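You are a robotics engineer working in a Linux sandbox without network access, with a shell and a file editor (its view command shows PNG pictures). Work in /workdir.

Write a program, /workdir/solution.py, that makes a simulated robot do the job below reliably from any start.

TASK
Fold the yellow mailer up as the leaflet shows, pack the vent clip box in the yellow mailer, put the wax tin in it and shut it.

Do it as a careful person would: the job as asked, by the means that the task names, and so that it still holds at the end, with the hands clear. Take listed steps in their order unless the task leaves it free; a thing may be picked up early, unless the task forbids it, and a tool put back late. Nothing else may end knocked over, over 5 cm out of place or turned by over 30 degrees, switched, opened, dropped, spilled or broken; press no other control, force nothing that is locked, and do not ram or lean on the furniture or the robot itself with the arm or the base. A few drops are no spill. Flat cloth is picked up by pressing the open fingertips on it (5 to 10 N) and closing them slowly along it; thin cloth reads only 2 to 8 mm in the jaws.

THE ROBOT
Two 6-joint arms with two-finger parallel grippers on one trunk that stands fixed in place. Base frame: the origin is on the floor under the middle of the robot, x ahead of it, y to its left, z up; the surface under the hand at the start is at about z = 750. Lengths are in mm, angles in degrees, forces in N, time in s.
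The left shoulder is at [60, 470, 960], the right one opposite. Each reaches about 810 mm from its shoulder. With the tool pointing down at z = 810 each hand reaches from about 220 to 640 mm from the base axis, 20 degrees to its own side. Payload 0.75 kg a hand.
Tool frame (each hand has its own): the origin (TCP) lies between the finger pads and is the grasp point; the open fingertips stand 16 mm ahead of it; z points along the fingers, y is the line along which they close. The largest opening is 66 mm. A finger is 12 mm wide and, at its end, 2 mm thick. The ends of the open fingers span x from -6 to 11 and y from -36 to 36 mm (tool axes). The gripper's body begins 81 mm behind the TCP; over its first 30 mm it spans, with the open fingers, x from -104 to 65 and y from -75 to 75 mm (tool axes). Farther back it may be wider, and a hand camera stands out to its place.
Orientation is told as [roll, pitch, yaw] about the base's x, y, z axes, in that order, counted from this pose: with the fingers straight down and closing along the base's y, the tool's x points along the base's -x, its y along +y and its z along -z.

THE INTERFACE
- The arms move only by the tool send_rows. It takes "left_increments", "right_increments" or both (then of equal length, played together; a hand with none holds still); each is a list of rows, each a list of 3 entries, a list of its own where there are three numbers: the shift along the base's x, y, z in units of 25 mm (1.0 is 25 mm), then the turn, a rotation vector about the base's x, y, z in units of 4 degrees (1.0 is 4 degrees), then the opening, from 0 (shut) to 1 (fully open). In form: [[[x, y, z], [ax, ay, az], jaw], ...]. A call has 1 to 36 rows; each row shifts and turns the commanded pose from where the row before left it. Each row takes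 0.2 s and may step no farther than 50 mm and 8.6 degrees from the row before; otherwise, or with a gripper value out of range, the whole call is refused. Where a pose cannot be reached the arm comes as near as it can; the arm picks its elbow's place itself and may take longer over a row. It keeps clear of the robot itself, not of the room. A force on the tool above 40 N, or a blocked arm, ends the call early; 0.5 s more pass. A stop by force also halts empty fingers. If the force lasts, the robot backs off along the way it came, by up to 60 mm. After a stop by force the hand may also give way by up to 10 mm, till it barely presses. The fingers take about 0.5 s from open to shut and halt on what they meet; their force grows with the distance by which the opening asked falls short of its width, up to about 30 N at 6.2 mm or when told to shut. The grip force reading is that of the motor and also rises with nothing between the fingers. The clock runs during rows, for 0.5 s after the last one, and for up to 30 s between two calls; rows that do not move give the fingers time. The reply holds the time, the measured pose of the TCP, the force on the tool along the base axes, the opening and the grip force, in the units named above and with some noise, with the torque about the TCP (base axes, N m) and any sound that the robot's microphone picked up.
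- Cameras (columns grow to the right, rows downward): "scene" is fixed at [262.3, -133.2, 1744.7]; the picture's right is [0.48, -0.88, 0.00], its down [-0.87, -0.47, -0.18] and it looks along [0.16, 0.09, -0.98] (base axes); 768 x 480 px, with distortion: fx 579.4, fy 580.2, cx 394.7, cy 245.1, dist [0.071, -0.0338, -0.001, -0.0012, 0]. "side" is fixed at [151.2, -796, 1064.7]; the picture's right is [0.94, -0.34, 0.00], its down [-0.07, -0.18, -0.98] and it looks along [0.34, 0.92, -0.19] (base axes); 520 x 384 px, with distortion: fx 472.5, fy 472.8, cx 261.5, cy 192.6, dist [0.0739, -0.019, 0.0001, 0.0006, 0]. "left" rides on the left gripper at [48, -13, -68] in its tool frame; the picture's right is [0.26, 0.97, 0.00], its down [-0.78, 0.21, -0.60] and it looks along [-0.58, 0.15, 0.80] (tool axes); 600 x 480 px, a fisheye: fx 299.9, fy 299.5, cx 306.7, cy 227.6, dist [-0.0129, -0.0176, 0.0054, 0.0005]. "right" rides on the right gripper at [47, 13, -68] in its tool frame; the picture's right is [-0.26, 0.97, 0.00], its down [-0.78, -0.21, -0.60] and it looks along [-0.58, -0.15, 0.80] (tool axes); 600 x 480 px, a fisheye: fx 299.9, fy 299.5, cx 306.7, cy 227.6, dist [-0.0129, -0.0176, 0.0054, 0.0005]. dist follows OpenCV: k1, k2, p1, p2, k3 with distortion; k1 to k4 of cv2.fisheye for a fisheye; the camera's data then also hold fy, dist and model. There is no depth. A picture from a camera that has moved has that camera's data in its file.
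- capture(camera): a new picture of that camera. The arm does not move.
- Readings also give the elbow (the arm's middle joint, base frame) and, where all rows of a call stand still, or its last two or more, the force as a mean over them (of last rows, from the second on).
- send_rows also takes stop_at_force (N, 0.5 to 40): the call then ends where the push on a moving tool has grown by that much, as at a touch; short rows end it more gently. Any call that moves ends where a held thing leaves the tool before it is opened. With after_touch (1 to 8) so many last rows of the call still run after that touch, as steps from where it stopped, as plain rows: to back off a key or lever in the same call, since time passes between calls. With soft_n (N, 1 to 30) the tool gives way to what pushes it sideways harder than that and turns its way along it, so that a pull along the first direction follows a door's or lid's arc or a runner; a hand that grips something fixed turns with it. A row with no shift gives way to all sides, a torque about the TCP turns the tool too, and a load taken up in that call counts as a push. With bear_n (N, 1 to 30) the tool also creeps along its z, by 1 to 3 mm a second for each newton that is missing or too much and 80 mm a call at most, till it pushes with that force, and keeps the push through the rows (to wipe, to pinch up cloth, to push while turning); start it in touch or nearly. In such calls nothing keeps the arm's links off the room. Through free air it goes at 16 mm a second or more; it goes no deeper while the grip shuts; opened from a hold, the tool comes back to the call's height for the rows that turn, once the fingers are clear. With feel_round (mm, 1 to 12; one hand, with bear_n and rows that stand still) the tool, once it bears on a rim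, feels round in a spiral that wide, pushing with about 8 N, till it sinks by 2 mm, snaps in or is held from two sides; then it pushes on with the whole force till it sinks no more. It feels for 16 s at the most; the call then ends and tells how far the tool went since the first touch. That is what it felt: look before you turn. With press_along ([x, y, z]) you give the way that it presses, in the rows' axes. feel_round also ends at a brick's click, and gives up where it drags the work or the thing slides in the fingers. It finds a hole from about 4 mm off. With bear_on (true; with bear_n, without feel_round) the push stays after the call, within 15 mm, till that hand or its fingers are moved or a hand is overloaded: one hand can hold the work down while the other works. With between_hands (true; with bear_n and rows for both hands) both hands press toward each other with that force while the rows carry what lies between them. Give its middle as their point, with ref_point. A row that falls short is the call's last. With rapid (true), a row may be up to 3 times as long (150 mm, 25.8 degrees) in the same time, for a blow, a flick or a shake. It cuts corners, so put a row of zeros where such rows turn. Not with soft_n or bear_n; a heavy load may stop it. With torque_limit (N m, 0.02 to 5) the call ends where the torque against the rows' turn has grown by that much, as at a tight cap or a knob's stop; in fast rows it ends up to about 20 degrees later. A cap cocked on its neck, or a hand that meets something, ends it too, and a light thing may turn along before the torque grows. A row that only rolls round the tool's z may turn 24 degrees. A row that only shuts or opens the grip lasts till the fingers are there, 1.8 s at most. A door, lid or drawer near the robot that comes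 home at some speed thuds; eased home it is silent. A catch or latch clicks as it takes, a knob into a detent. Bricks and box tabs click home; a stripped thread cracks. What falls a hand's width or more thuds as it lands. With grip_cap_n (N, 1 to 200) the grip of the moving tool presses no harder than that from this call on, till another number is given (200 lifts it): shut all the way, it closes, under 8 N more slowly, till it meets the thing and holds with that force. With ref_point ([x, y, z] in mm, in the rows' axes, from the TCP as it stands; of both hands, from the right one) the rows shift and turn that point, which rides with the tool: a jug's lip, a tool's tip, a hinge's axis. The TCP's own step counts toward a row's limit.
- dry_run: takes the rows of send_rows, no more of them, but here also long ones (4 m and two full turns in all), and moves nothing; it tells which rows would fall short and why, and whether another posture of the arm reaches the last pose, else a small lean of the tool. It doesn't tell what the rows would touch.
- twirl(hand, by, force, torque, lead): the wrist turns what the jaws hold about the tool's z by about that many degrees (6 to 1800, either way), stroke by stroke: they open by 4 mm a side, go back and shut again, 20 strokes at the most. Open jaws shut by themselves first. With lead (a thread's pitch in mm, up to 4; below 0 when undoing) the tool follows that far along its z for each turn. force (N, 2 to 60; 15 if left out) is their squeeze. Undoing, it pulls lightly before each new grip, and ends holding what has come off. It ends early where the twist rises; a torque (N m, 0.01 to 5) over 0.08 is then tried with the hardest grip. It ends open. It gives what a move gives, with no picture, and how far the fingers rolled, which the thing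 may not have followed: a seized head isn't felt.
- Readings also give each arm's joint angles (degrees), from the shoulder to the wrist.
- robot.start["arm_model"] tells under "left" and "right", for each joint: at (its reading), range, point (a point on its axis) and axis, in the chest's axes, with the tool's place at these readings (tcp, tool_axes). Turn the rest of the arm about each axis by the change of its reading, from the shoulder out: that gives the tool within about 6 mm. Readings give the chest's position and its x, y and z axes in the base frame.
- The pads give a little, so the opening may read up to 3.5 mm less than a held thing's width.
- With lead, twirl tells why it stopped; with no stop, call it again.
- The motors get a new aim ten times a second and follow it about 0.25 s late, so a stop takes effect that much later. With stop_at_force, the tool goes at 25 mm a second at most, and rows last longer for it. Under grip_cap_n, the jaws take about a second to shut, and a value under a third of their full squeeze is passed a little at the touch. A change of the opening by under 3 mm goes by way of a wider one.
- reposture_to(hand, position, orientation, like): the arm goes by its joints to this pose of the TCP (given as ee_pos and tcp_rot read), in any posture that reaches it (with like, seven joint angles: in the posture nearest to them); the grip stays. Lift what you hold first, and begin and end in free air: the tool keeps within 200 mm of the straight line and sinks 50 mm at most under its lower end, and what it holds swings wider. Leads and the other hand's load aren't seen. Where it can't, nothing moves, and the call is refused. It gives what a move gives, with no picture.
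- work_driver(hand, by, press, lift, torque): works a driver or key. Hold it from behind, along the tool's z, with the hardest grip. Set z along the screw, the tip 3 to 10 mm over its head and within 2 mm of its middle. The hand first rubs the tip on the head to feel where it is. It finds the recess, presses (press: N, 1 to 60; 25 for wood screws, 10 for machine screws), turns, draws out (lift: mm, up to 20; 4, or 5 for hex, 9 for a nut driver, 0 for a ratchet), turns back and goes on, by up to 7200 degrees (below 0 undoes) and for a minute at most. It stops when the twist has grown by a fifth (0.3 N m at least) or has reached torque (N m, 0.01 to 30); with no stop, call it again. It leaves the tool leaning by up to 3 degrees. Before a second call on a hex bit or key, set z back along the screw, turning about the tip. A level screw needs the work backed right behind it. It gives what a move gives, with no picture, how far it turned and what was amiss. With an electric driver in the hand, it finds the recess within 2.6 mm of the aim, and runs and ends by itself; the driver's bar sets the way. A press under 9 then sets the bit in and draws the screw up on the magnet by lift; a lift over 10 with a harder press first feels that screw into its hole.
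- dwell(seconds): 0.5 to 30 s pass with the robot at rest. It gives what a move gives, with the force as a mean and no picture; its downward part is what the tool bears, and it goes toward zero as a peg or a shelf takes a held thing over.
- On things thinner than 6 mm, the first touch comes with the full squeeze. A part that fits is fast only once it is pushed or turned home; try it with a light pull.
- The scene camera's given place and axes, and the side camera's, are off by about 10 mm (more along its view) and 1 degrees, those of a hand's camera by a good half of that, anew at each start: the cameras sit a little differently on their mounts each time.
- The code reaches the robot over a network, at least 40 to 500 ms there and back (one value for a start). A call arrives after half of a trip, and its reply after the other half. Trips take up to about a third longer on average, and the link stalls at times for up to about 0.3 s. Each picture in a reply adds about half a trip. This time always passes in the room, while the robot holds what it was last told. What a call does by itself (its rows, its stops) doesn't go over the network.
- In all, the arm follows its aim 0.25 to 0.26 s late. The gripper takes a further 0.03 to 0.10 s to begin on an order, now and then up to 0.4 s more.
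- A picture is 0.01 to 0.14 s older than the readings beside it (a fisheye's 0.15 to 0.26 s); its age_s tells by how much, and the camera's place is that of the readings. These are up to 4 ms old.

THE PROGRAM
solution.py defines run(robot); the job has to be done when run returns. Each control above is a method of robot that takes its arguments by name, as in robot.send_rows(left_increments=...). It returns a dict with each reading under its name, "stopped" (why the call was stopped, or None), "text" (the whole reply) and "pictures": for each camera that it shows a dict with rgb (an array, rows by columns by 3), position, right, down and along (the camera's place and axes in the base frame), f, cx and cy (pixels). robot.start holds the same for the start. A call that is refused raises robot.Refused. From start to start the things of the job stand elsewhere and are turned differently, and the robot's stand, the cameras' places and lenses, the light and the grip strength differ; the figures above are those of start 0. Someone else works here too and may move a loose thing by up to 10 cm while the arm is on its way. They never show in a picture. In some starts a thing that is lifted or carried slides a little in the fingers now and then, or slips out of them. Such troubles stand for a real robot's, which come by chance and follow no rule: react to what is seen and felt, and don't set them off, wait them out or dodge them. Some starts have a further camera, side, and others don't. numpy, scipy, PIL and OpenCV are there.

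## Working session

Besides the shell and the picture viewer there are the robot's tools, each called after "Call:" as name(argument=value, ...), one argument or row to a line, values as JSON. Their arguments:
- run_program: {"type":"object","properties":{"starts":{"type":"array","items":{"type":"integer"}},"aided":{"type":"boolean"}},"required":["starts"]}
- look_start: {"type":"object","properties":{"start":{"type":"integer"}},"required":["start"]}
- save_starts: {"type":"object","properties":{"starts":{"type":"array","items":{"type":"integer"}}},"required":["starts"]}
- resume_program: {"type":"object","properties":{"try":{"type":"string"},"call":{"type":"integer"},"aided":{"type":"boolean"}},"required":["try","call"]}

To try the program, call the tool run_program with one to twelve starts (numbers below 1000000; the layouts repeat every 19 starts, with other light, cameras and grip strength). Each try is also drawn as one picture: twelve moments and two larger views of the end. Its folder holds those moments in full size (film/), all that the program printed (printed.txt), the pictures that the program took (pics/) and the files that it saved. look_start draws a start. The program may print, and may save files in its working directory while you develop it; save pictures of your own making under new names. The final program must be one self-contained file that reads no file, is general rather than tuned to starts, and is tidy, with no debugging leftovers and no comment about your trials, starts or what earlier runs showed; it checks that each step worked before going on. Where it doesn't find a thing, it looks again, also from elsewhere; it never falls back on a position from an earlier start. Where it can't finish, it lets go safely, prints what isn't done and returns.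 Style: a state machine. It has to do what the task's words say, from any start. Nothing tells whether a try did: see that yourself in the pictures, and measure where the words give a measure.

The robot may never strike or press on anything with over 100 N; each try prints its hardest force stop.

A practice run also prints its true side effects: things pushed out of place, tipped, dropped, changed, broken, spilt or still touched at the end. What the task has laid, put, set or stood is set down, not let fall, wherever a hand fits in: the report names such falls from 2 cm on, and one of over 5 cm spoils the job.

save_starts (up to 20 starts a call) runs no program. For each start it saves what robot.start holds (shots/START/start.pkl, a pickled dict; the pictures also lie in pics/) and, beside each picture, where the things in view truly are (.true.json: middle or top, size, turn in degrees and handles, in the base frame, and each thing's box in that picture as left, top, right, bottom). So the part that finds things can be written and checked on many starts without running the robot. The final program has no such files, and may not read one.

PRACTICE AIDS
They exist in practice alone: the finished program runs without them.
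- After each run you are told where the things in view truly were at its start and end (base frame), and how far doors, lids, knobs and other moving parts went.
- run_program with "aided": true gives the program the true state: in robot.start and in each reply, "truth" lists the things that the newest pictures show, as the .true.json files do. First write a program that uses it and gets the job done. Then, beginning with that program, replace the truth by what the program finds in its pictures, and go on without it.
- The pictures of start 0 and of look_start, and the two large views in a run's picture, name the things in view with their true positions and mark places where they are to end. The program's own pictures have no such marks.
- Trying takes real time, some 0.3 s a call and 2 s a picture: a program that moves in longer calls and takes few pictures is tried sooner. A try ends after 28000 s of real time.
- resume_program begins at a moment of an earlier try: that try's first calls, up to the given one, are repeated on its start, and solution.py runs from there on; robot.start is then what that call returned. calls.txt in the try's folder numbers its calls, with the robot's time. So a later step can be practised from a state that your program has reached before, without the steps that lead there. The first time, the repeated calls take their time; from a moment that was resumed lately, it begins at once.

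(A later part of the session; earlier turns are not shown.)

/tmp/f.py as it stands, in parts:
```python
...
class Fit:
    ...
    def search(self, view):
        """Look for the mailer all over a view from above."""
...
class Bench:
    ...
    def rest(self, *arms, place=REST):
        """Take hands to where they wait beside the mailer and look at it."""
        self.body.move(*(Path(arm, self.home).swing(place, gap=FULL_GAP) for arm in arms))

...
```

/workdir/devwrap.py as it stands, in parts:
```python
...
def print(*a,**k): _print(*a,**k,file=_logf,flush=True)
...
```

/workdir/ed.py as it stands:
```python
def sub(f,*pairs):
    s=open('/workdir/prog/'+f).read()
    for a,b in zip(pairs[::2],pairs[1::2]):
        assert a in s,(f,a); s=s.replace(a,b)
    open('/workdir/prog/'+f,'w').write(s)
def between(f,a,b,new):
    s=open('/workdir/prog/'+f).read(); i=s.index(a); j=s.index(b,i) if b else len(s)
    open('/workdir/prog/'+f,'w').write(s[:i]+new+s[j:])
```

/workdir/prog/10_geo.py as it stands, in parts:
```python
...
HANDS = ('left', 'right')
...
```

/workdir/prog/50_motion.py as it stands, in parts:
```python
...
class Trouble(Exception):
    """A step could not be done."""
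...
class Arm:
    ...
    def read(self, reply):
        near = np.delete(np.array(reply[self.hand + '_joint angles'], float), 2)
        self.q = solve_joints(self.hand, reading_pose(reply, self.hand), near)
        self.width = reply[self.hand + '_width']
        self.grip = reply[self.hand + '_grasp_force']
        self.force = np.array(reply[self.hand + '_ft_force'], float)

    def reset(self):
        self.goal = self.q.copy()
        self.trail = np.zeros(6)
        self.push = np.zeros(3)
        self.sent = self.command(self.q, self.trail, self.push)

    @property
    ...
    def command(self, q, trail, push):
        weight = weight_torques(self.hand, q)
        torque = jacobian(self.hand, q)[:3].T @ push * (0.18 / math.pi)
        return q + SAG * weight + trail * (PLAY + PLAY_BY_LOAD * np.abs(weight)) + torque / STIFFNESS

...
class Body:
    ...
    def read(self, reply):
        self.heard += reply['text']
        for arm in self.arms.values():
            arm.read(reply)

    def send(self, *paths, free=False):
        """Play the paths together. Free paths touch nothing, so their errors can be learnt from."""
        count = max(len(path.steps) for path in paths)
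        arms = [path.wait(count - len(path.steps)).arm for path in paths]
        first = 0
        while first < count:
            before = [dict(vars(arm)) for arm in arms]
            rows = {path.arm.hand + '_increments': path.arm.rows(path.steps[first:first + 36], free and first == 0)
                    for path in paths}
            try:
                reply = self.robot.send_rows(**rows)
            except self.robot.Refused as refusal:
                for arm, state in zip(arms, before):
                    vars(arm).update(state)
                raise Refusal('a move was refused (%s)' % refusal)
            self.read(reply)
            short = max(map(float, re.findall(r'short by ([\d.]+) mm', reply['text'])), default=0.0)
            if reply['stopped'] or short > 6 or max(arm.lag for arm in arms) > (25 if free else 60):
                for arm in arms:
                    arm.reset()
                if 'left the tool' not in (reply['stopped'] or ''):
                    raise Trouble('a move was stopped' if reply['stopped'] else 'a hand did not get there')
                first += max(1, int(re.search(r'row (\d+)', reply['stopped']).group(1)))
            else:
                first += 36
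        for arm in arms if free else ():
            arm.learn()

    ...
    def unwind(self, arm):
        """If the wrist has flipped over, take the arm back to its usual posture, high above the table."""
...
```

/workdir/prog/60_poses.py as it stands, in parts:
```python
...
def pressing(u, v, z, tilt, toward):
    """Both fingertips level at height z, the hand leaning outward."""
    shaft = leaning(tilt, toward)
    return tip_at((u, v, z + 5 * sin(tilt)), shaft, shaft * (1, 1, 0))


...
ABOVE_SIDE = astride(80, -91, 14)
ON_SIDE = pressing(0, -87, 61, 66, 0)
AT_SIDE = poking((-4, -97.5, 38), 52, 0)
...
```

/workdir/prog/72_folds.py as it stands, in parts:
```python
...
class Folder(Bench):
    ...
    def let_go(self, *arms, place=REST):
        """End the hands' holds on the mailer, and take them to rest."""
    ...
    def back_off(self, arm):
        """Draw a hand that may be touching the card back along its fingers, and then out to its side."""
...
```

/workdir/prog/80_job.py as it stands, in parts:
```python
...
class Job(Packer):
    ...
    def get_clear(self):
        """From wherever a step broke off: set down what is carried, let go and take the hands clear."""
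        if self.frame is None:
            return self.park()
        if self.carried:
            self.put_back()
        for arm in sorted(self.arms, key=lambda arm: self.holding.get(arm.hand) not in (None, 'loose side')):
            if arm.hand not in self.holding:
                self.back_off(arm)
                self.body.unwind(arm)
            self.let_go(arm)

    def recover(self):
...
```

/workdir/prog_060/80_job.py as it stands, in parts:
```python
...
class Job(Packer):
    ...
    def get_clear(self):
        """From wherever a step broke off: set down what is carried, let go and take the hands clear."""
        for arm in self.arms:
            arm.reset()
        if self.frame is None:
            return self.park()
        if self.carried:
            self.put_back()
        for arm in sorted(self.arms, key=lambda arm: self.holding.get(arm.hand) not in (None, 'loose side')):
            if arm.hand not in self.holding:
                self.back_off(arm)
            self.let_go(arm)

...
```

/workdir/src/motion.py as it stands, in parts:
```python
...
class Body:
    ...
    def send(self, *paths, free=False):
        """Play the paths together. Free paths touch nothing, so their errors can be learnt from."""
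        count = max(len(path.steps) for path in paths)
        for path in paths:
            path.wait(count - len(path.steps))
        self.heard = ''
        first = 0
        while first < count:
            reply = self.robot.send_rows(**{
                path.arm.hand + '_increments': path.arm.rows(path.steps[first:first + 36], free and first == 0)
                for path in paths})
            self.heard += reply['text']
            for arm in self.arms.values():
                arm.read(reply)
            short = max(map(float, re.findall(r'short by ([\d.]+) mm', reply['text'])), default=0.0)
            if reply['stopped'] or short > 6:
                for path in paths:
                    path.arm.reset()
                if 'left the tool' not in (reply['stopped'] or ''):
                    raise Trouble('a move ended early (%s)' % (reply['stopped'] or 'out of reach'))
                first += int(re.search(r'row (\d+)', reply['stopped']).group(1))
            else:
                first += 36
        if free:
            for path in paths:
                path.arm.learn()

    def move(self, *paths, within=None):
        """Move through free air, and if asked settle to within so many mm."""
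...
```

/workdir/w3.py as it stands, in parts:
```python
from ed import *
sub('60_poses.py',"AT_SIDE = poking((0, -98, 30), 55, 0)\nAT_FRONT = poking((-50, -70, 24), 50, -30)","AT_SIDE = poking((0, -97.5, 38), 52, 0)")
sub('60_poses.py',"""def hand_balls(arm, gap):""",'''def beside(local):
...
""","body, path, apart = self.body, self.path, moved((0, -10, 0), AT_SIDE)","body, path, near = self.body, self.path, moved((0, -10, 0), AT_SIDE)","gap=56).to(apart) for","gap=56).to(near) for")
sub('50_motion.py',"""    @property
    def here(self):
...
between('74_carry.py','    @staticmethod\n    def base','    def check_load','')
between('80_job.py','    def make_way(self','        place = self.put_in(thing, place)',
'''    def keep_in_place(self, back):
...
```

```bash
cd /workdir && cat n1.py; grep -n "" runs/063_start115/log.txt | sed -n '/== 24/,/== 27/p' | cut -c1-220; python3 n1.py 063_start115 420 429
```

```text
exec(open('pg.py').read())
np.set_printoptions(precision=1,suppress=True,linewidth=200)
r=sys.argv[1]; a,b=int(sys.argv[2]),int(sys.argv[3])
for c,k,rep in pickle.load(open(rundir(r)+'/moves.pkl','rb')):
    if a<=c<=b:
        for h in HANDS:
            if h+'_increments' in k:
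                rows=k[h+'_increments']
                print(c,'t%.1f'%rep['time'],h[0],len(rows),'d',25*np.sum([x[0] for x in rows],0),'pos',np.array(rep[h+'_ee_pos']),'q',np.delete(rep[h+'_joint angles'],2),'F',np.array(rep[h+'_ft_force']),rep['stopped'])
127:== 24 shut_lid call 397 t857
128:FORCED slide to the edge
129:   squeezed  [-3 98 39] F[-4 7 4] w50.0 @401 LT 86 LI 93
130:   slid      [-3 98 39] F[6 -0 -7] w50.0 @403 LT 86 LI 93
131:   look408 0.90/246 [-22 10 6] LT 82(86) LI 98(93) LW 99(95)
132:   squeezed  [-2 98 39] F[-2 8 5] w50.3 @411 LT 86 LI 93 LW 95
133:   slid      [-4 98 39] F[-6 7 3] w50.3 @413 LT 86 LI 93 LW 95
134:   look418 0.86/276 [16 -1 -0] LT 82(86) LI 98(93)
135:   press 9.3 19.8
136:   hold      [-1 86 67] F[-2 0 20] w56.1 @422 LT 95 LI 84
137:While shutting the lid: a hand did not get there.
138:== 25 shut_lid call 425 t912
139:While shutting the lid: a hand did not get there.
140:== 26 shut_lid call 428 t919
141:   look434 0.95/136 [-79 27 -9] LID 4 TUCK 78(84) LT 82(94) LI 98(85) LW 94 RW 84
142:   ! 439 right hand out of reach, approached as far as the arm can: row 1 (row 1: the arm would meet the robot's body; short by 4.0 mm and 0.0 degrees)
143:   squeezed  [-5 105 38] F[-4 2 4] w50.3 @440 LT 94 LI 85
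144:   slid      [-5 103 37] F[-3 3 3] w50.3 @442 M[-89 15 -14] LT 94 LI 85
145:   look447 0.90/132 [-73 14 -14] TUCK 78(84) LT 82(94) LI 98(85)
146:   press 11.5 21.2
147:   hold      [-2 86 67] F[-1 -0 21] w55.8 @452 TUCK 84 LT 95 LI 84
148:   sq open   [-25 -25 84] F[4 6 5] w54.7 @456 M[-3 1 -1] LID 56 TUCK 99 LT 96 LI 84 LW 146
149:   ! 457 right hand out of reach, approached as far as the arm can: row 5 (row 5: the arm would meet the robot's body; short by 4.0 mm and 1.0 degrees)
150:   home      [-25 -24 83] F[4 0 18] w60.2 @458 M[-3 1 -1] LID 59 LT 96 LI 83 LW 158
151:   ! 459 stopped in row 11 (right hand): the held thing left the tool; the commanded pose is now the measured one
152:   squared   [-14 -25 86] F[-1 -2 1] w34.5 @460 M[-7 1 -2] F 86 B? 90 LID 54 TUCK 134 LT 95 LI 84 LW 154
153:While shutting the lid: a hand did not get there.
154:== 27 shut_lid call 463 t994
420 t893.0 l 5 d [ -4.9   2.6 -17.9] pos [374.8  98.6 833.7] q [  31.    34.8  117.1  108.9   55.8 -153.8] F [-2.5  1.7 12.7] None
421 t894.2 l 3 d [ -6.6   4.8 -14.2] pos [374.1  98.1 832.8] q [  31.    34.9  116.9  108.3   55.8 -153.5] F [-1.9  0.  19.8] None
423 t899.5 r 22 d [ 88.8 194.6  28.7] pos [425.7 -32.  941.6] q [ 41.9  39.1  57.4  25.1  75.2 -50.5] F [1.7 0.8 2.8] None
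424 t907.4 r 36 d [-74.3   2.8 -65.3] pos [387.5 -43.6 892.4] q [ 51.9  26.2  88.9   2.2  41.3 -38. ] F [14.6  5.  11.5] None
425 t912.3 r 21 d [-22.5   4.6 -24.1] pos [374.5 -43.4 874.6] q [ 57.9  25.6  95.7 -20.9  33.7 -16. ] F [12.9 -4.2 16.8] None
426 t914.6 l 8 d [-11.7  14.7 104.9] pos [354.9 118.7 907.2] q [  29.2   20.2  122.7   99.    55.7 -142.5] F [ 6.5 -4.6 -5.3] None
427 t916.6 l 7 d [-12.7 105.3   5.5] pos [341.4 222.8 918.2] q [  22.4   -1.4  136.9   78.    38.3 -116.1] F [ 7.3 -2.4 -3.2] None
428 t919.0 r 9 d [-55.5 -11.6  55.6] pos [273.5 -37.3 898.2] q [ 67.2  18.1 100.2 -12.6  42.4 -20.4] F [ 4.1  9.  -2.9] None
429 t920.0 l 2 d [ 0.2 -0.1  0.4] pos [341.3 223.3 918.3] q [  22.4   -1.6  137.4   79.2   38.  -116.9] F [ 5.5 -1.9 -4.9] None
```

```bash
cd /workdir && grep -n "" runs/063_start132/log.txt | sed -n '/== 26/,/== 27/p' | cut -c1-220; python3 n1.py 063_start132 448 458;  python3 n1.py 063_start125 430 438; cat m7.py; ls runs/063_start115/pics | tail -30 | tr '\n' ' '; ls runs/063_start115/film
```

```text
128:== 26 shut_lid call 430 t843
129:   squeezed  [-1 98 37] F[-5 8 5] w49.9 @434
130:   slid      [-3 97 37] F[-6 7 4] w49.9 @436
131:   look441 0.84/282 [16 -1 0]
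132:   press 9.9 23.9
133:   hold      [1 89 68] F[-3 4 24] w56.1 @446
134:   sq open   [-30 -27 75] F[2 2 -4] w54.5 @451 LID 66 TUCK 99
135:   home      [-41 -30 55] F[-0 -1 19] w62.1 @453 F 81
136:   squared   [-30 -29 54] F[-6 -10 15] w40.2 @455 F 89 B? 91 LID 92
137:   look462 0.92/294 [17 -1 -1] F 88 LID 86 TUCK 93
138:== 27 shut_lid call 462 t908
448 t871.1 r 2 d [3.3 0.5 3.7] pos [435.4 -34.4 944.6] q [ 40.4  40.7  54.4  26.8  77.2 -51.6] F [-11.6  -9.2  -2.6] None
449 t879.9 r 36 d [-74.9   0.5 -61.2] pos [362.4 -32.4 882. ] q [ 49.8  29.7  84.7  19.5  50.4 -49.8] F [5.5 6.5 2.9] None
450 t885.6 r 25 d [-32.9   4.4 -35.3] pos [331.4 -35.3 839.4] q [ 61.7  27.8  98.1 -17.6  32.7 -16.3] F [ 1.7  2.  -3.5] None
452 t888.6 r 11 d [-16.3 -12.5 -48.3] pos [322.4 -38.1 820.7] q [ 58.8  29.3  98.7  -0.3  31.4 -31.7] F [-0.5 -1.2 19.2] None
454 t891.7 r 11 d [15.6  2.2  2.9] pos [331.5 -37.4 819.2] q [ 60.9  30.1  98.4 -15.6  30.7 -18.2] F [ -5.7 -10.   15.1] None
457 t901.2 r 3 d [-8.8  1.1  6.1] pos [329.3 -37.7 817.8] q [ 61.2  29.9  99.3 -16.6  29.6 -17.1] F [3.9 1.1 5.4] None
458 t903.5 l 8 d [ -0.4  21.6 105.2] pos [352.  118.  906.6] q [  29.1   20.5  121.6   95.8   56.3 -137.5] F [ 6.8 -4.6 -5.5] None
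458 t903.5 r 8 d [ -0.6 -23.8  89.1] pos [318.7 -60.4 891.9] q [ 61.   18.  102.5 -13.1  37.7 -21.5] F [ 4.5  8.2 -3. ] None
430 t863.2 r 36 d [-68.3   3.4 -80.1] pos [339.8 -25.3 861.6] q [ 60.8  26.7  95.6 -14.4  33.7 -18.6] F [2.2 3.4 4.3] None
431 t867.0 r 16 d [-11.1   4.   -4.8] pos [328.4 -27.3 844.8] q [ 62.1  27.4  98.2 -17.2  31.1 -15. ] F [ 0.6  0.2 -3.4] None
433 t869.9 r 11 d [-14.4 -13.2 -48.8] pos [322.4 -31.8 823.1] q [ 59.2  29.2  98.8  -0.8  29.6 -28.9] F [ 0.8 -2.  17.2] None
435 t872.9 r 11 d [14.1  2.7  2.7] pos [329.6 -30.9 822.1] q [ 61.3  29.9  98.4 -15.4  29.3 -16.3] F [ -6.9 -11.9  15.2] None
438 t881.7 r 3 d [-9.1  1.   5.8] pos [326.6 -30.6 820.5] q [ 61.8  29.9  99.1 -16.5  28.6 -15.1] F [5.9 7.7 5.8] None
# m7.py run t0 t1 [cam]: scene crops of the captures between two times
import sys
import os,glob
exec(open('pg.py').read())
r=sys.argv[1]; t0,t1=float(sys.argv[2]),float(sys.argv[3]); cam=sys.argv[4] if len(sys.argv)>4 else 'scene'
d=sorted(glob.glob('runs/%s*'%r))[0]; ims=[]
calls=[l.split() for l in open(d+'/calls.txt') if 'capture' in l]
files=sorted(f for f in glob.glob(d+'/pics/*.png') if not os.path.basename(f).startswith('000'))
assert len(calls)==len(files),(len(calls),len(files))
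for c,f in zip(calls,files):
    if t0<=float(c[1])<=t1 and f.endswith(cam+'.png'):
        im=cv2.imread(f)
        if cam=='scene': im=im[170:480,200:600]
        im=cv2.resize(im,(420,330),interpolation=cv2.INTER_CUBIC); cv2.putText(im,'%s %s'%(c[0],c[1]),(4,18),0,.6,(255,255,255),2); ims.append(im)
ims=ims[:12]
rows=[np.hstack(ims[i:i+3]) for i in range(0,len(ims),3)]; W=max(x.shape[1] for x in rows)
cv2.imwrite('pics/m1.png',np.vstack([np.pad(x,((0,0),(0,W-x.shape[1]),(0,0))) for x in rows]))
474_left.json 474_left.png 475_right.json 475_right.png 480_scene.json 480_scene.png 484_scene.json 484_scene.png 486_scene.json 486_scene.png 488_scene.json 488_scene.png 494_scene.json 494_scene.png 495_left.json 495_left.png 496_right.json 496_right.png 501_scene.json 501_scene.png 502_left.json 502_left.png 503_right.json 503_right.png 508_scene.json 508_scene.png 509_left.json 509_left.png 510_right.json 510_right.png 00_0s.png
01_168s.png
02_448s.png
03_587s.png
04_677s.png
05_774s.png
06_824s.png
07_868s.png
08_928s.png
09_958s.png
10_1023s.png
11_1058s.png
```

```bash
cd /workdir && python3 - <<'E'
exec(open('pg.py').read())
for r in ('115','132','125','114','116','118'):
    R=pickle.load(open('runs/063_start%s/rec.pkl'%r,'rb'))
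    L=[x for x in R if x['kind']=='look' and x['state'] in('shut_lid','fold_tuck')]
    for x in L[:6]:
        print(r,x['call'],{k:(round(x['angles'][k]),round(x['truth'][1].get(k,0))) for k in('back','lid','tuck','front','right wing','left wing')})
E
```

```text
115 397 {'back': (88, 86), 'lid': (0, 1), 'tuck': (48, 83), 'front': (86, 86), 'right wing': (94, 96), 'left wing': (96, 95)}
115 408 {'back': (87, 86), 'lid': (0, 1), 'tuck': (49, 83), 'front': (87, 87), 'right wing': (95, 96), 'left wing': (97, 95)}
115 418 {'back': (87, 86), 'lid': (0, 1), 'tuck': (48, 83), 'front': (86, 86), 'right wing': (95, 96), 'left wing': (99, 95)}
115 434 {'back': (90, 91), 'lid': (57, 1), 'tuck': (75, 84), 'front': (87, 85), 'right wing': (98, 87), 'left wing': (97, 95)}
115 447 {'back': (91, 92), 'lid': (4, 0), 'tuck': (78, 84), 'front': (87, 86), 'right wing': (84, 87), 'left wing': (94, 94)}
115 468 {'back': (90, 89), 'lid': (90, 31), 'tuck': (88, 84), 'front': (86, 86), 'right wing': (85, 88), 'left wing': (94, 95)}
132 430 {'back': (86, 83), 'lid': (0, 1), 'tuck': (48, 87), 'front': (81, 82), 'right wing': (98, 95), 'left wing': (97, 95)}
132 441 {'back': (85, 84), 'lid': (-1, -2), 'tuck': (52, 87), 'front': (82, 81), 'right wing': (98, 95), 'left wing': (99, 95)}
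132 462 {'back': (90, 89), 'lid': (90, 94), 'tuck': (88, 88), 'front': (86, 89), 'right wing': (97, 95), 'left wing': (98, 95)}
125 397 {'back': (86, 83), 'lid': (0, 1), 'tuck': (48, 90), 'front': (81, 81), 'right wing': (95, 96), 'left wing': (96, 96)}
125 411 {'back': (90, 92), 'lid': (57, -1), 'tuck': (75, 51), 'front': (82, 82), 'right wing': (97, 96), 'left wing': (97, 96)}
125 422 {'back': (92, 91), 'lid': (2, 2), 'tuck': (60, 51), 'front': (83, 82), 'right wing': (98, 96), 'left wing': (91, 96)}
125 443 {'back': (90, 89), 'lid': (90, 95), 'tuck': (88, 88), 'front': (86, 90), 'right wing': (99, 96), 'left wing': (92, 96)}
114 433 {'back': (88, 83), 'lid': (0, 1), 'tuck': (48, 87), 'front': (80, 82), 'right wing': (105, 97), 'left wing': (96, 96)}
114 452 {'back': (90, 89), 'lid': (90, 94), 'tuck': (88, 88), 'front': (86, 89), 'right wing': (106, 97), 'left wing': (97, 96)}
116 342 {'back': (86, 84), 'lid': (0, 2), 'tuck': (48, 84), 'front': (81, 83), 'right wing': (94, 95), 'left wing': (94, 95)}
116 365 {'back': (90, 89), 'lid': (90, 95), 'tuck': (88, 88), 'front': (86, 89), 'right wing': (97, 95), 'left wing': (95, 95)}
118 426 {'back': (87, 85), 'lid': (0, 2), 'tuck': (48, 86), 'front': (84, 84), 'right wing': (97, 96), 'left wing': (97, 96)}
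118 446 {'back': (90, 90), 'lid': (90, 93), 'tuck': (88, 88), 'front': (86, 90), 'right wing': (101, 96), 'left wing': (98, 96)}
```

```bash
cd /workdir && grep -n "def finger_section" -A12 prog/*.py; grep -n "FINGER_X *=\|^TIP\|TIP *=" prog/*.py; grep -h "^   hold " runs/06[23]*/log.txt | cut -c1-70; grep -n "def hulls" -A22 geom.py pg.py | head -50
```

```text
prog/40_calib.py:137:def finger_section(gap, side, back):
prog/40_calib.py-138-    """The four corners of a finger, so many mm back from its tip."""
prog/40_calib.py-139-    x0, x1 = FINGER_X - 4.95 - 0.344 * back, FINGER_X + 4.95 + 0.21 * back
prog/40_calib.py-140-    y0, y1 = gap / 2 - 0.13 + 0.091 * back, gap / 2 + 1.46 + 0.407 * back
prog/40_calib.py-141-    return np.array([(x, side * y, TIP - back) for x, y in ((x0, y0), (x1, y0), (x1, y1), (x0, y1))])
prog/40_calib.py-142-
prog/40_calib.py-143-
prog/40_calib.py-144-def finger_outline(gap, eye):
prog/40_calib.py-145-    """Points, tangents and outward directions on both fingers' outlines as seen from eye."""
prog/40_calib.py-146-    samples = []
prog/40_calib.py-147-    for side in (1, -1):
prog/40_calib.py-148-        corners = np.r_[finger_section(gap, side, 0), finger_section(gap, side, 32)]
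prog/40_calib.py-149-        for i, j in [(k, (k + 1) % 4) for k in range(4)] + [(k, k + 4) for k in range(4)]:
prog/10_geo.py:16:TIP = 16.0      # how far the fingertips stand ahead of the TCP
prog/40_calib.py:134:FINGER_X = 3.5      # the middle of a fingertip along the tool's x
   hold      [0 95 60] F[-2 2 19] w55.9 @327
   hold      [-2 96 58] F[0 -0 17] w55.4 @373
   hold      [-4 105 44] F[2 -1 2] w55.8 @374
   hold      [-5 104 43] F[2 -1 1] w55.9 @385
   hold      [-7 104 44] F[2 -1 3] w56.0 @396
   hold      [-1 96 59] F[2 -1 17] w55.7 @407
   hold      [-1 94 63] F[-5 2 22] w56.0 @396 LI 93 RW 96
   hold      [-1 94 62] F[-2 3 20] w55.6 @405
   hold      [-2 86 67] F[-2 0 21] w56.1 @437 LT 88 LI 92 RW 97
   hold      [-1 86 67] F[-2 0 20] w56.1 @422 LT 95 LI 84
   hold      [-2 86 67] F[-1 -0 21] w55.8 @452 TUCK 84 LT 95 LI 84
   hold      [2 88 66] F[2 0 17] w55.5 @347 LT 89 LI 90
   hold      [-0 90 66] F[-3 1 22] w56.0 @431 RW 96
   hold      [0 88 67] F[-3 4 23] w55.8 @377 RW 96
   hold      [-2 86 66] F[-3 1 22] w56.2 @396 F 91 TUCK 51 LT 95 LI 84
   hold      [-2 85 67] F[-2 0 22] w55.9 @417 TUCK 49 LT 95 LI 84 RW 9
   hold      [-2 86 66] F[-3 1 21] w56.0 @447 F 91 LT 95 LI 84 RW 96
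   hold      [-1 85 66] F[-1 -1 21] w55.8 @466 TUCK 47 LT 95 LI 84 RW 
   hold      [-2 87 67] F[-3 2 20] w56.1 @393 LT 91 LI 88
   hold      [1 86 67] F[-2 1 21] w55.9 @411 LID 34 TUCK 64 LT 92 LI 8
   hold      [0 88 67] F[-3 0 23] w56.2 @443 TUCK 64 LT 91 LI 88 LW 96
   hold      [-2 87 67] F[-2 2 21] w55.8 @401 LT 89 LI 91
   hold      [-1 87 67] F[-3 2 22] w56.2 @428 LT 90 LI 89
   hold      [1 89 68] F[-3 4 24] w56.1 @446
geom.py:18:def hulls(hand,gap):
geom.py-19-    k=(hand,round(gap))
geom.py-20-    if k not in _H: _H[k]={n:(p,np.unique(ConvexHull(p).equations.round(5),axis=0),surf(p)) for n,p in gripper_parts(hand,gap).items()}
geom.py-21-    return _H[k]
geom.py-22-def surf(p):
geom.py-23-    h=ConvexHull(p); o=[p]
geom.py-24-    for a,b,c in h.simplices:
geom.py-25-        for i,j in((a,b),(b,c),(a,c)):
geom.py-26-            n=int(np.linalg.norm(p[i]-p[j])/6)+2; o.append(np.linspace(p[i],p[j],n))
geom.py-27-    return np.unique(np.concatenate(o).round(2),axis=0)
geom.py-28-def _samples(poly):
geom.py-29-    lo,hi=poly.min(0),poly.max(0)
geom.py-30-    g=np.array([(a,b) for a in np.arange(lo[0],hi[0],2.0) for b in np.arange(lo[1],hi[1],2.0) if cv2.pointPolygonTest(poly.astype(np.float32),(float(a),float(b)),False)>=0])
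geom.py-31-    e=np.concatenate([np.linspace(a,b,int(np.linalg.norm(b-a))+2) for a,b in zip(poly,np.roll(poly,-1,0))])
geom.py-32-    g=np.r_[g,e]; return np.c_[g,np.full(len(g),1.5)]
geom.py-33-SAMP={n:_samples(v[3]) for n,v in PANELS.items()}
geom.py-34-def sdist(eq,pts): return (pts@eq[:,:3].T+eq[:,3]).max(1)
geom.py-35-def clear(hand,T,gap,frame,angles,other=None,near=12):
geom.py-36-    """list of (distance, part, thing)"""
geom.py-37-    out=[]; H=hulls(hand,gap); PP=panel_poses(angles); Ti=inverse(T)
geom.py-38-    for n,S in SAMP.items():
geom.py-39-        q=apply(Ti@frame@PP[n],S)
geom.py-40-        for k,(p,eq,_) in H.items():
```

```bash
cd /workdir && python3 - <<'E'
import cv2,glob,numpy as np
d='runs/063_start115/'
calls=[l.split() for l in open(d+'calls.txt') if 'capture' in l]
files=sorted(f for f in glob.glob(d+'pics/*.png') if '/000' not in f)
m={int(c[0]):f for c,f in zip(calls,files)}
a=cv2.imread(m[422])[230:420,270:520]; b=cv2.imread(m[456])[260:450,230:480]
cv2.imwrite('pics/m1.png',np.hstack([cv2.resize(x,None,fx=2.6,fy=2.6,interpolation=cv2.INTER_CUBIC) for x in(a,b)]))
E
```

```text
(no output)
```

View /workdir/pics/m1.png

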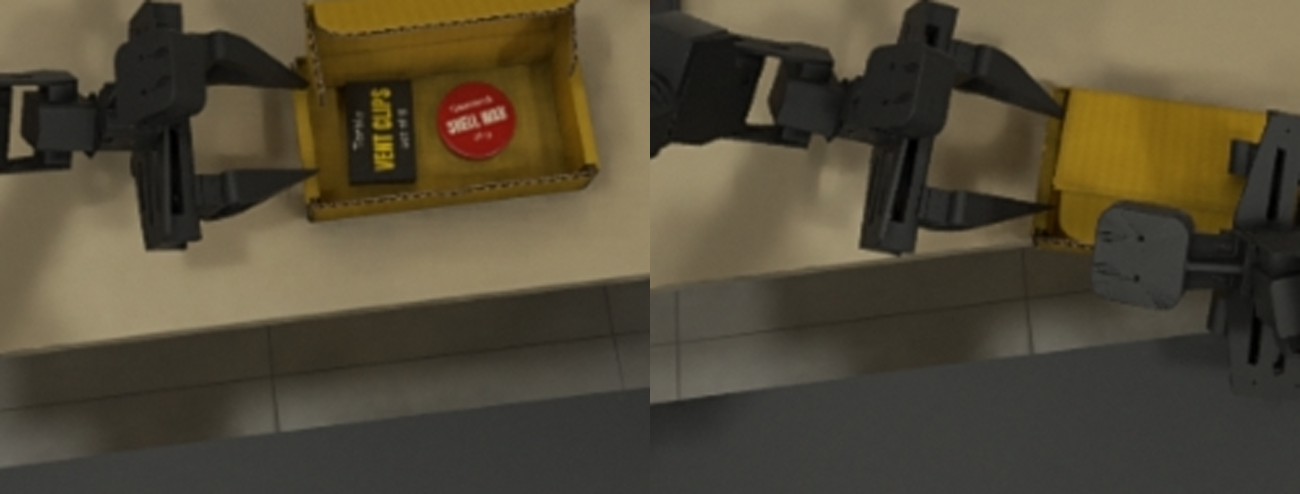

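```bash
cd /workdir && python3 n1.py 063_start122 381 388 | cut -c1-170; echo; python3 n1.py 063_start123 398 422 | cut -c1-170; grep -n "" runs/063_start123/log.txt | sed -n '/== 25/,/== 29/p' | cut -c1-160; grep -n "ON_SIDE\|def hold_box" -A3 prog_060/72_folds.py | head -20
```

```text
382 t905.5 r 11 d [-12.   -6.9 -30.6] pos [319.9 -40.5 826.9] q [ 59.3  28.3  98.9  -2.4  32.9 -32.3] F [-4.9 -6.7 30.6] None
384 t907.9 r 11 d [16.4  2.3  3.5] pos [323.3 -39.7 822.7] q [ 62.2  28.9 100.  -18.6  30.8 -16.9] F [-1.4 -1.5  5.3] stopped in row 6 (right hand): the force on the tool
385 t910.4 l 8 d [  2.2  21.4 108. ] pos [371.  108.8 928.8] q [  29.9   18.6  119.9   99.4   53.4 -135.7] F [ 6.1 -4.3 -4.6] None
386 t912.4 l 6 d [-32.1 106.1 -17.9] pos [339.8 215.3 916.3] q [  25.3   -1.8  136.7   77.5   34.6 -111.4] F [ 6.3 -3.3 -3.3] None
387 t914.8 r 8 d [-11.1 -28.5  77.6] pos [312.5 -65.1 894.6] q [ 61.9  17.1 103.2 -14.9  39.2 -21.8] F [ 4.5  9.4 -3.1] None
388 t919.7 r 20 d [  22.8 -169.8   10.8] pos [ 335.4 -235.2  913.4] q [  20.8   -2.5  138.3   75.3   38.9 -116.2] F [ 6.2  1.9 -2.4] None

398 t796.1 r 23 d [-24.7   3.  -31. ] pos [335.3 -46.2 838.8] q [ 60.9  27.6  98.1 -17.4  35.1 -15.7] F [ 0.3 -0.3 -1.4] None
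400 t798.5 l 8 d [ -0.8  18.9 104.6] pos [346.4 110.9 898.3] q [  31.2   20.4  121.3   94.6   52.9 -136.2] F [ 5.5 -4.6 -5.5] None
401 t800.5 l 7 d [-13.6 102.1   6.2] pos [331.9 210.3 909.8] q [  26.5   -0.8  136.3   75.1   35.2 -110.3] F [ 6.6 -3.3 -3.2] None
402 t802.6 r 8 d [-10.  -28.9  74.7] pos [323.9 -66.1 914.5] q [ 60.6  16.4  99.6 -13.2  44.1 -20.8] F [ 3.6  6.4 -2.3] None
403 t807.2 r 20 d [  18.3 -168.2   -4.9] pos [ 341.  -235.2  916.8] q [  20.1   -2.2  138.2   77.8   39.4 -114.9] F [ 7.5  3.3 -3.5] None
407 t811.5 l 10 d [  25.2 -128.5  -79.7] pos [353.1  86.7 833.1] q [  33.8   33.3  116.7  103.4   53.  -145.8] F [-4.9  3.3  3.4] None
408 t812.5 l 2 d [2.3 0.1 0.2] pos [355.3  87.2 832.6] q [  33.6   33.5  116.4  103.4   53.2 -146.3] F [-5.   3.2  4.2] None
409 t814.1 l 5 d [ -4.1   2.2 -18.9] pos [356.3  85.3 823.2] q [  33.6   35.6  115.5  104.4   54.  -147.8] F [-4.6  2.5 11.2] None
410 t815.2 l 3 d [ -7.3   6.4 -16.1] pos [356.1  85.2 823. ] q [  33.6   35.6  115.5  104.2   53.9 -147.8] F [-1.6  0.7 20.6] None
412 t822.6 r 33 d [ -6.4 190.6 -79.5] pos [332.5 -44.2 853.5] q [ 65.6  26.8  98.7 -35.2  38.6   0.8] F [-11.8 -13.4  20.3] None
413 t823.6 r 2 d [ 1.6 -1.  -8.7] pos [336.9 -42.6 852.1] q [ 65.2  27.1  98.8 -36.5  37.4   2.1] F [-10.8 -11.1  26.5] None
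414 t824.6 r 2 d [-2.2 -2.  -8. ] pos [337.2 -42.5 851.1] q [ 65.2  27.2  98.8 -36.7  37.3   2.3] F [-12.6 -16.   31.6] None
415 t825.5 r 2 d [-1.8 -2.2 -7.1] pos [337.4 -42.5 852.9] q [ 65.3  27.1  98.8 -37.2  37.6   2.5] F [-3.1 -4.2  4.3] stopped in row 2 (right hand): the force on the tool 
416 t829.1 r 15 d [-38.3 -86.6  77.2] pos [ 299.5 -125.6  928.6] q [ 65.    4.7 116.  -32.6  41.5  -3.1] F [ 3.9  8.7 -0.9] None
417 t834.5 r 24 d [  42.4 -110.1  -16.1] pos [ 340.9 -234.6  915.3] q [  20.1   -1.8  137.8   77.2   39.7 -114.4] F [ 6.6  1.9 -2.7] None
418 t836.8 l 8 d [  7.3  23.4 106.6] pos [373.  112.9 923.9] q [  28.9   19.6  118.9   96.8   54.6 -133.2] F [ 6.9 -4.6 -5. ] None
419 t838.6 l 6 d [-41.4 100.9 -16.8] pos [330.3 213.8 912.6] q [  25.8   -1.7  136.9   75.2   35.9 -111.1] F [ 7.4 -3.2 -3.2] None
420 t839.6 r 2 d [1.6 1.9 4.2] pos [ 339.9 -234.5  916.8] q [  20.    -2.   137.9   77.2   40.1 -114.1] F [ 1.2  0.7 -5.8] None
114:== 25 shut_lid call 375 t752
115:   squeezed  [-1 98 38] F[-4 10 6] w50.3 @379 LT 86 LI 93
116:   slid      [-2 97 38] F[-1 7 3] w50.1 @381 LT 86 LI 93
117:   look386 0.86/281 [16 -0 -0] LT 82(86) LI 98(93)
118:   press 9.5 20.0
119:   hold      [-2 87 67] F[-3 2 20] w56.1 @393 LT 91 LI 88
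120:   sq open   [-29 -27 77] F[0 -0 -1] w54.3 @399 LID 64 TUCK 101 LT 91 LI 88
121:While shutting the lid: FORCED after enter.
122:== 26 shut_lid call 399 t796
123:   look406 0.96/251 [16 -0 -1] LID 63 TUCK 101 LT 82(91) LI 98(88) LW 95 RW 95
124:   press 10.8 20.6
125:   hold      [1 86 67] F[-2 1 21] w55.9 @411 LID 34 TUCK 64 LT 92 LI 88
126:   ! 415 stopped in row 2 (right hand): the force on the tool passed its limit at 40 N (the readings are from after the stop); the commanded pose is now the
127:While shutting the lid: a move was stopped.
128:== 27 shut_lid call 415 t826
129:While shutting the lid: a hand did not get there.
130:== 28 shut_lid call 418 t837
131:   look423 0.81/242 [40 6 6] LID 35 TUCK 126 LT 82(92) LI 98(88) LW 104(96) RW 95
132:   squeezed  [-3 97 38] F[-6 8 6] w50.2 @429 LT 92 LI 88 LW 96
133:   slid      [-2 98 38] F[-5 7 3] w50.2 @431 LT 91 LI 88 LW 96
134:   look436 0.85/225 [17 1 -1] LT 82(91) LI 98(88) LW 105(96)
135:   press 11.2 23.1
136:   hold      [0 88 67] F[-3 0 23] w56.2 @443 TUCK 64 LT 91 LI 88 LW 96
137:   sq open   [-23 -33 74] F[2 2 -3] w54.4 @450 LID 76 TUCK 90 LT 91 LI 88 LW 96
138:   home      [-34 -34 54] F[0 -2 18] w62.4 @452 LID 97 TUCK 82 LT 91 LI 88 LW 96
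139:   squared   [-26 -34 54] F[-10 -13 16] w41.3 @454 F 91 B? 89 LID 94 LT 91 LI 88 LW 96
140:   look461 0.95/302 [24 0 3] F 91 LID 92 TUCK 91 LT 82(93) LI 98(86) LW 105(96)
141:== 29 shut_lid call 461 t905
367:    def hold_box(self, arm):
368-        """Hold the mailer down by the upper edge of the side next to this hand."""
369:        self.body.move(self.path(arm).swing(moved((0, -40, 40), ON_SIDE), gap=56).to(lifted(ON_SIDE, 10)), within=1.5)
370:        self.press(arm, ON_SIDE, 22)
371-        self.see('hold', a=arm)
372:        if self.path(arm).reached[2, 3] < ON_SIDE[2, 3] - 7:
373-            raise Trouble('the fingers missed the side')
374-
375-    def enter_tuck(self, arm):
```

```bash
cd /workdir && python3 - <<'E'
exec(open('pg.py').read())
np.set_printoptions(precision=0,suppress=True,linewidth=200)
import glob
n=0
for d in sorted(glob.glob('runs/06[023]_*'))+sorted(glob.glob('runs/05[5-9]_*')):
    try: M=pickle.load(open(d+'/moves.pkl','rb'))
    except Exception: continue
    for i,(c,k,rep) in enumerate(M):
        if rep['stopped'] and i:
            p=M[i-1][2]; idle=[h for h in HANDS if h+'_increments' not in k]
            for h in idle:
                if p[h+'_ft_force'][2]>7 and n<24:
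                    n+=1; nx=M[min(i+1,len(M)-1)][2]
                    print(d[5:],c,rep['stopped'][:62],h,np.array(p[h+'_ft_force']),np.array(rep[h+'_ft_force']),np.array(nx[h+'_ft_force']))
E
```

```text
060_start10 219 stopped in row 13 (right hand): the held thing left the tool;  left [-1.  4.  9.] [ 0. -0.  0.] [ 0. -1.  2.]
060_start13 241 stopped in row 13 (right hand): the held thing left the tool;  left [-3.  5. 11.] [ 2. -1. -1.] [0. 1. 1.]
060_start16 229 stopped in row 13 (right hand): the held thing left the tool;  left [-2.  5.  9.] [0. 0. 0.] [-1.  3.  2.]
060_start3 233 stopped in row 13 (right hand): the held thing left the tool;  left [-2.  4. 11.] [-2.  2.  1.] [-1.  3.  0.]
060_start6 234 stopped in row 13 (right hand): the held thing left the tool;  left [-3.  6. 10.] [-2.  4.  0.] [-0.  4.  1.]
060_start7 211 stopped in row 13 (right hand): the held thing left the tool;  left [-1.  4. 13.] [ 1. -1. -0.] [0. 1. 0.]
062_start116 172 stopped in row 13 (left hand): the held thing left the tool; t right [-0.  1.  8.] [-1. -0.  1.] [-2. -1.  1.]
062_start123 238 stopped in row 13 (right hand): the held thing left the tool;  left [-1.  6.  8.] [-2.  2.  0.] [-1.  3.  1.]
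062_start125 240 stopped in row 13 (right hand): the held thing left the tool;  left [-1.  5. 12.] [-1.  3.  0.] [-1.  3.  0.]
062_start129 260 stopped in row 13 (right hand): the held thing left the tool;  left [-2.  5. 12.] [ 0. -1.  2.] [-0.  2.  1.]
062_start132 264 stopped in row 13 (right hand): the held thing left the tool;  left [-2.  7. 12.] [-1.  2.  0.] [-0.  2.  0.]
063_start114 239 stopped in row 13 (right hand): the held thing left the tool;  left [-2.  6. 12.] [-3.  3.  1.] [-0.  3.  2.]
063_start115 218 stopped in row 13 (right hand): the held thing left the tool;  left [-2.  6. 11.] [0. 0. 2.] [-1.  2.  1.]
063_start115 459 stopped in row 11 (right hand): the held thing left the tool;  left [ 0. -2. 21.] [-2.  1.  4.] [-1.  2. -0.]
063_start116 196 stopped in row 12 (right hand): the held thing left the tool;  left [-4.  4. 12.] [-2.  1.  1.] [-1.  1.  1.]
063_start118 278 stopped in row 13 (right hand): the held thing left the tool;  left [-0.  2. 10.] [ 0. -1. -0.] [0. 0. 1.]
063_start122 230 stopped in row 13 (right hand): the held thing left the tool;  left [-1.  5. 10.] [-1.  2.  0.] [-0.  2.  1.]
063_start122 384 stopped in row 6 (right hand): the force on the tool passed it left [ 0.  2. 21.] [-2.  3.  3.] [ 6. -4. -5.]
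063_start123 239 stopped in row 13 (right hand): the held thing left the tool;  left [-2.  6. 11.] [-2.  3.  1.] [0. 4. 0.]
063_start123 415 stopped in row 2 (right hand): the force on the tool passed it left [ 1.  5. 23.] [-2.  3.  2.] [-0.  1.  1.]
063_start125 248 stopped in row 12 (right hand): the held thing left the tool;  left [-1.  6. 10.] [-2.  4.  1.] [-1.  2. -0.]
063_start132 276 stopped in row 13 (right hand): the held thing left the tool;  left [-2.  5. 10.] [-0.  2. -0.] [-1.  2.  1.]
057_start13 325 stopped in row 13 (right hand): the held thing left the tool;  left [-2.  6. 11.] [-2.  3.  0.] [-1.  1.  0.]
057_start3 230 stopped in row 13 (right hand): the held thing left the tool;  left [-1.  6. 10.] [-1.  2.  0.] [-2.  2.  1.]
```

```bash
cd /workdir && grep -h "^   home " runs/06[023]*/log.txt | cut -c1-60 | tr '\n' ';' ; python3 - <<'E'
from ed import *
sub('50_motion.py','''    def reset(self):
        self.goal = self.q.copy()
        self.trail = np.zeros(6)
        self.push = np.zeros(3)
        self.sent = self.command(self.q, self.trail, self.push)
''','''    def halt(self):
        """Aim at where the arm is."""
        self.goal = self.q.copy()
        self.trail = np.zeros(6)
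        self.push = np.zeros(3)

    def reset(self):
        """The robot itself has set its command to where the arm is."""
        self.halt()
        self.sent = self.command(self.q, self.trail, self.push)
''')
between('50_motion.py',"            if reply['stopped'] or short > 6","        for arm in arms if free",'''            if reply['stopped'] or short > 6:
                for arm in self.arms.values() if reply['stopped'] else arms:
                    arm.reset()
                if 'left the tool' not in (reply['stopped'] or ''):
                    raise Trouble('a move was stopped' if reply['stopped'] else 'a pose was out of reach')
                first += max(1, int(re.search(r'row (\\d+)', reply['stopped']).group(1)))
            elif max(arm.lag for arm in arms) > (25 if free else 60):
                for arm in arms:
                    arm.halt()
                raise Trouble('a hand did not get there')
            else:
                first += 36
''')
sub('80_job.py','''        for arm in sorted(self.arms, key=lambda arm: self.holding.get(arm.hand) not in (None, 'loose side')):
            if arm.hand not in self.holding:
                self.back_off(arm)
                self.body.unwind(arm)
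            self.let_go(arm)
''','''        for arm in self.arms:
            if arm.hand not in self.holding:
                self.back_off(arm)
                self.body.unwind(arm)
                self.rest(arm)
        for hand in reversed(list(self.holding)):       # the hand that took hold first holds on till last
            self.let_go(self.body.arms[hand])
''')
sub('60_poses.py',"ON_SIDE = pressing(0, -87, 61, 66, 0)","ON_SIDE = pressing(-6, -89, 61, 76, 0)")
E
cat ed.py; sed -n '/def send/,/def reaches/p' prog/50_motion.py
```

```text
   home      [-42 -31 54] F[-2 -4 21] w61.6 @376 F 81 RW 96;   home      [-42 -30 55] F[-2 -6 20] w61.7 @384 M[-3 -1 -2];   home      [-42 -32 55] F[-3 -8 15] w62.4 @402 F 81;   home      [-42 -32 54] F[-2 -5 20] w62.4 @404 F 81 RW 95;   home      [-44 -32 55] F[-2 -6 21] w61.9 @385 F 81;   home      [-41 -30 54] F[-2 -5 21] w61.6 @440 F 81 RW 95;   home      [-41 -32 54] F[-0 -4 19] w62.6 @382 F 80 RW 96;   home      [-43 -29 55] F[-2 -5 20] w62.2 @366 M[-5 -2 -3];   home      [-42 -31 54] F[-1 -5 19] w62.5 @334 F 81;   home      [-43 -29 55] F[-1 -4 20] w62.6 @381 M[-7 -2 -1];   home      [-41 -30 54] F[-2 -4 22] w62.2 @415 M[-6 -3 -2];   home      [-41 -31 55] F[-1 -6 22] w61.9 @402 F 81 LI 94 ;   home      [-43 -31 54] F[-1 -2 19] w62.0 @412 F 81;   home      [-41 -31 55] F[-0 -4 20] w62.1 @443 LT 90 LI 90;   home      [-25 -24 83] F[4 0 18] w60.2 @458 M[-3 1 -1] LI;   home      [-40 -32 54] F[-2 -7 21] w62.6 @356 M[-2 -1 -1];   home      [-41 -30 55] F[-1 -2 20] w62.6 @437 F 82 RW 96;   home      [-44 -26 62] F[-5 -7 31] w62.2 @383 F 82 LID 84;   home      [-40 -31 59] F[-4 -6 24] w61.9 @404 M[5 1 3] F ;   home      [-43 -27 60] F[-4 -8 29] w61.5 @423 M[4 1 3] F ;   home      [-42 -29 60] F[-4 -8 29] w60.8 @453 M[2 2 2] F ;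   home      [-33 -36 60] F[-5 -9 27] w60.9 @474 F 91 TUCK 3;   home      [-34 -34 54] F[0 -2 18] w62.4 @452 LID 97 TUCK ;   home      [-41 -32 53] F[1 -2 17] w62.0 @434 LT 91 LI 88;   home      [-41 -30 55] F[-0 -1 19] w62.1 @453 F 81;def sub(f,*pairs):
    s=open('/workdir/prog/'+f).read()
    for a,b in zip(pairs[::2],pairs[1::2]):
        assert a in s,(f,a); s=s.replace(a,b)
    open('/workdir/prog/'+f,'w').write(s)
def between(f,a,b,new):
    s=open('/workdir/prog/'+f).read(); i=s.index(a); j=s.index(b,i) if b else len(s)
    open('/workdir/prog/'+f,'w').write(s[:i]+new+s[j:])
    def send(self, *paths, free=False):
        """Play the paths together. Free paths touch nothing, so their errors can be learnt from."""
        count = max(len(path.steps) for path in paths)
        arms = [path.wait(count - len(path.steps)).arm for path in paths]
        first = 0
        while first < count:
            before = [dict(vars(arm)) for arm in arms]
            rows = {path.arm.hand + '_increments': path.arm.rows(path.steps[first:first + 36], free and first == 0)
                    for path in paths}
            try:
                reply = self.robot.send_rows(**rows)
            except self.robot.Refused as refusal:
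                for arm, state in zip(arms, before):
                    vars(arm).update(state)
                raise Refusal('a move was refused (%s)' % refusal)
            self.read(reply)
            short = max(map(float, re.findall(r'short by ([\d.]+) mm', reply['text'])), default=0.0)
            if reply['stopped'] or short > 6:
                for arm in self.arms.values() if reply['stopped'] else arms:
                    arm.reset()
                if 'left the tool' not in (reply['stopped'] or ''):
                    raise Trouble('a move was stopped' if reply['stopped'] else 'a pose was out of reach')
                first += max(1, int(re.search(r'row (\d+)', reply['stopped']).group(1)))
            elif max(arm.lag for arm in arms) > (25 if free else 60):
                for arm in arms:
                    arm.halt()
                raise Trouble('a hand did not get there')
            else:
                first += 36
        for arm in arms if free else ():
            arm.learn()

    def reaches(self, path):
```

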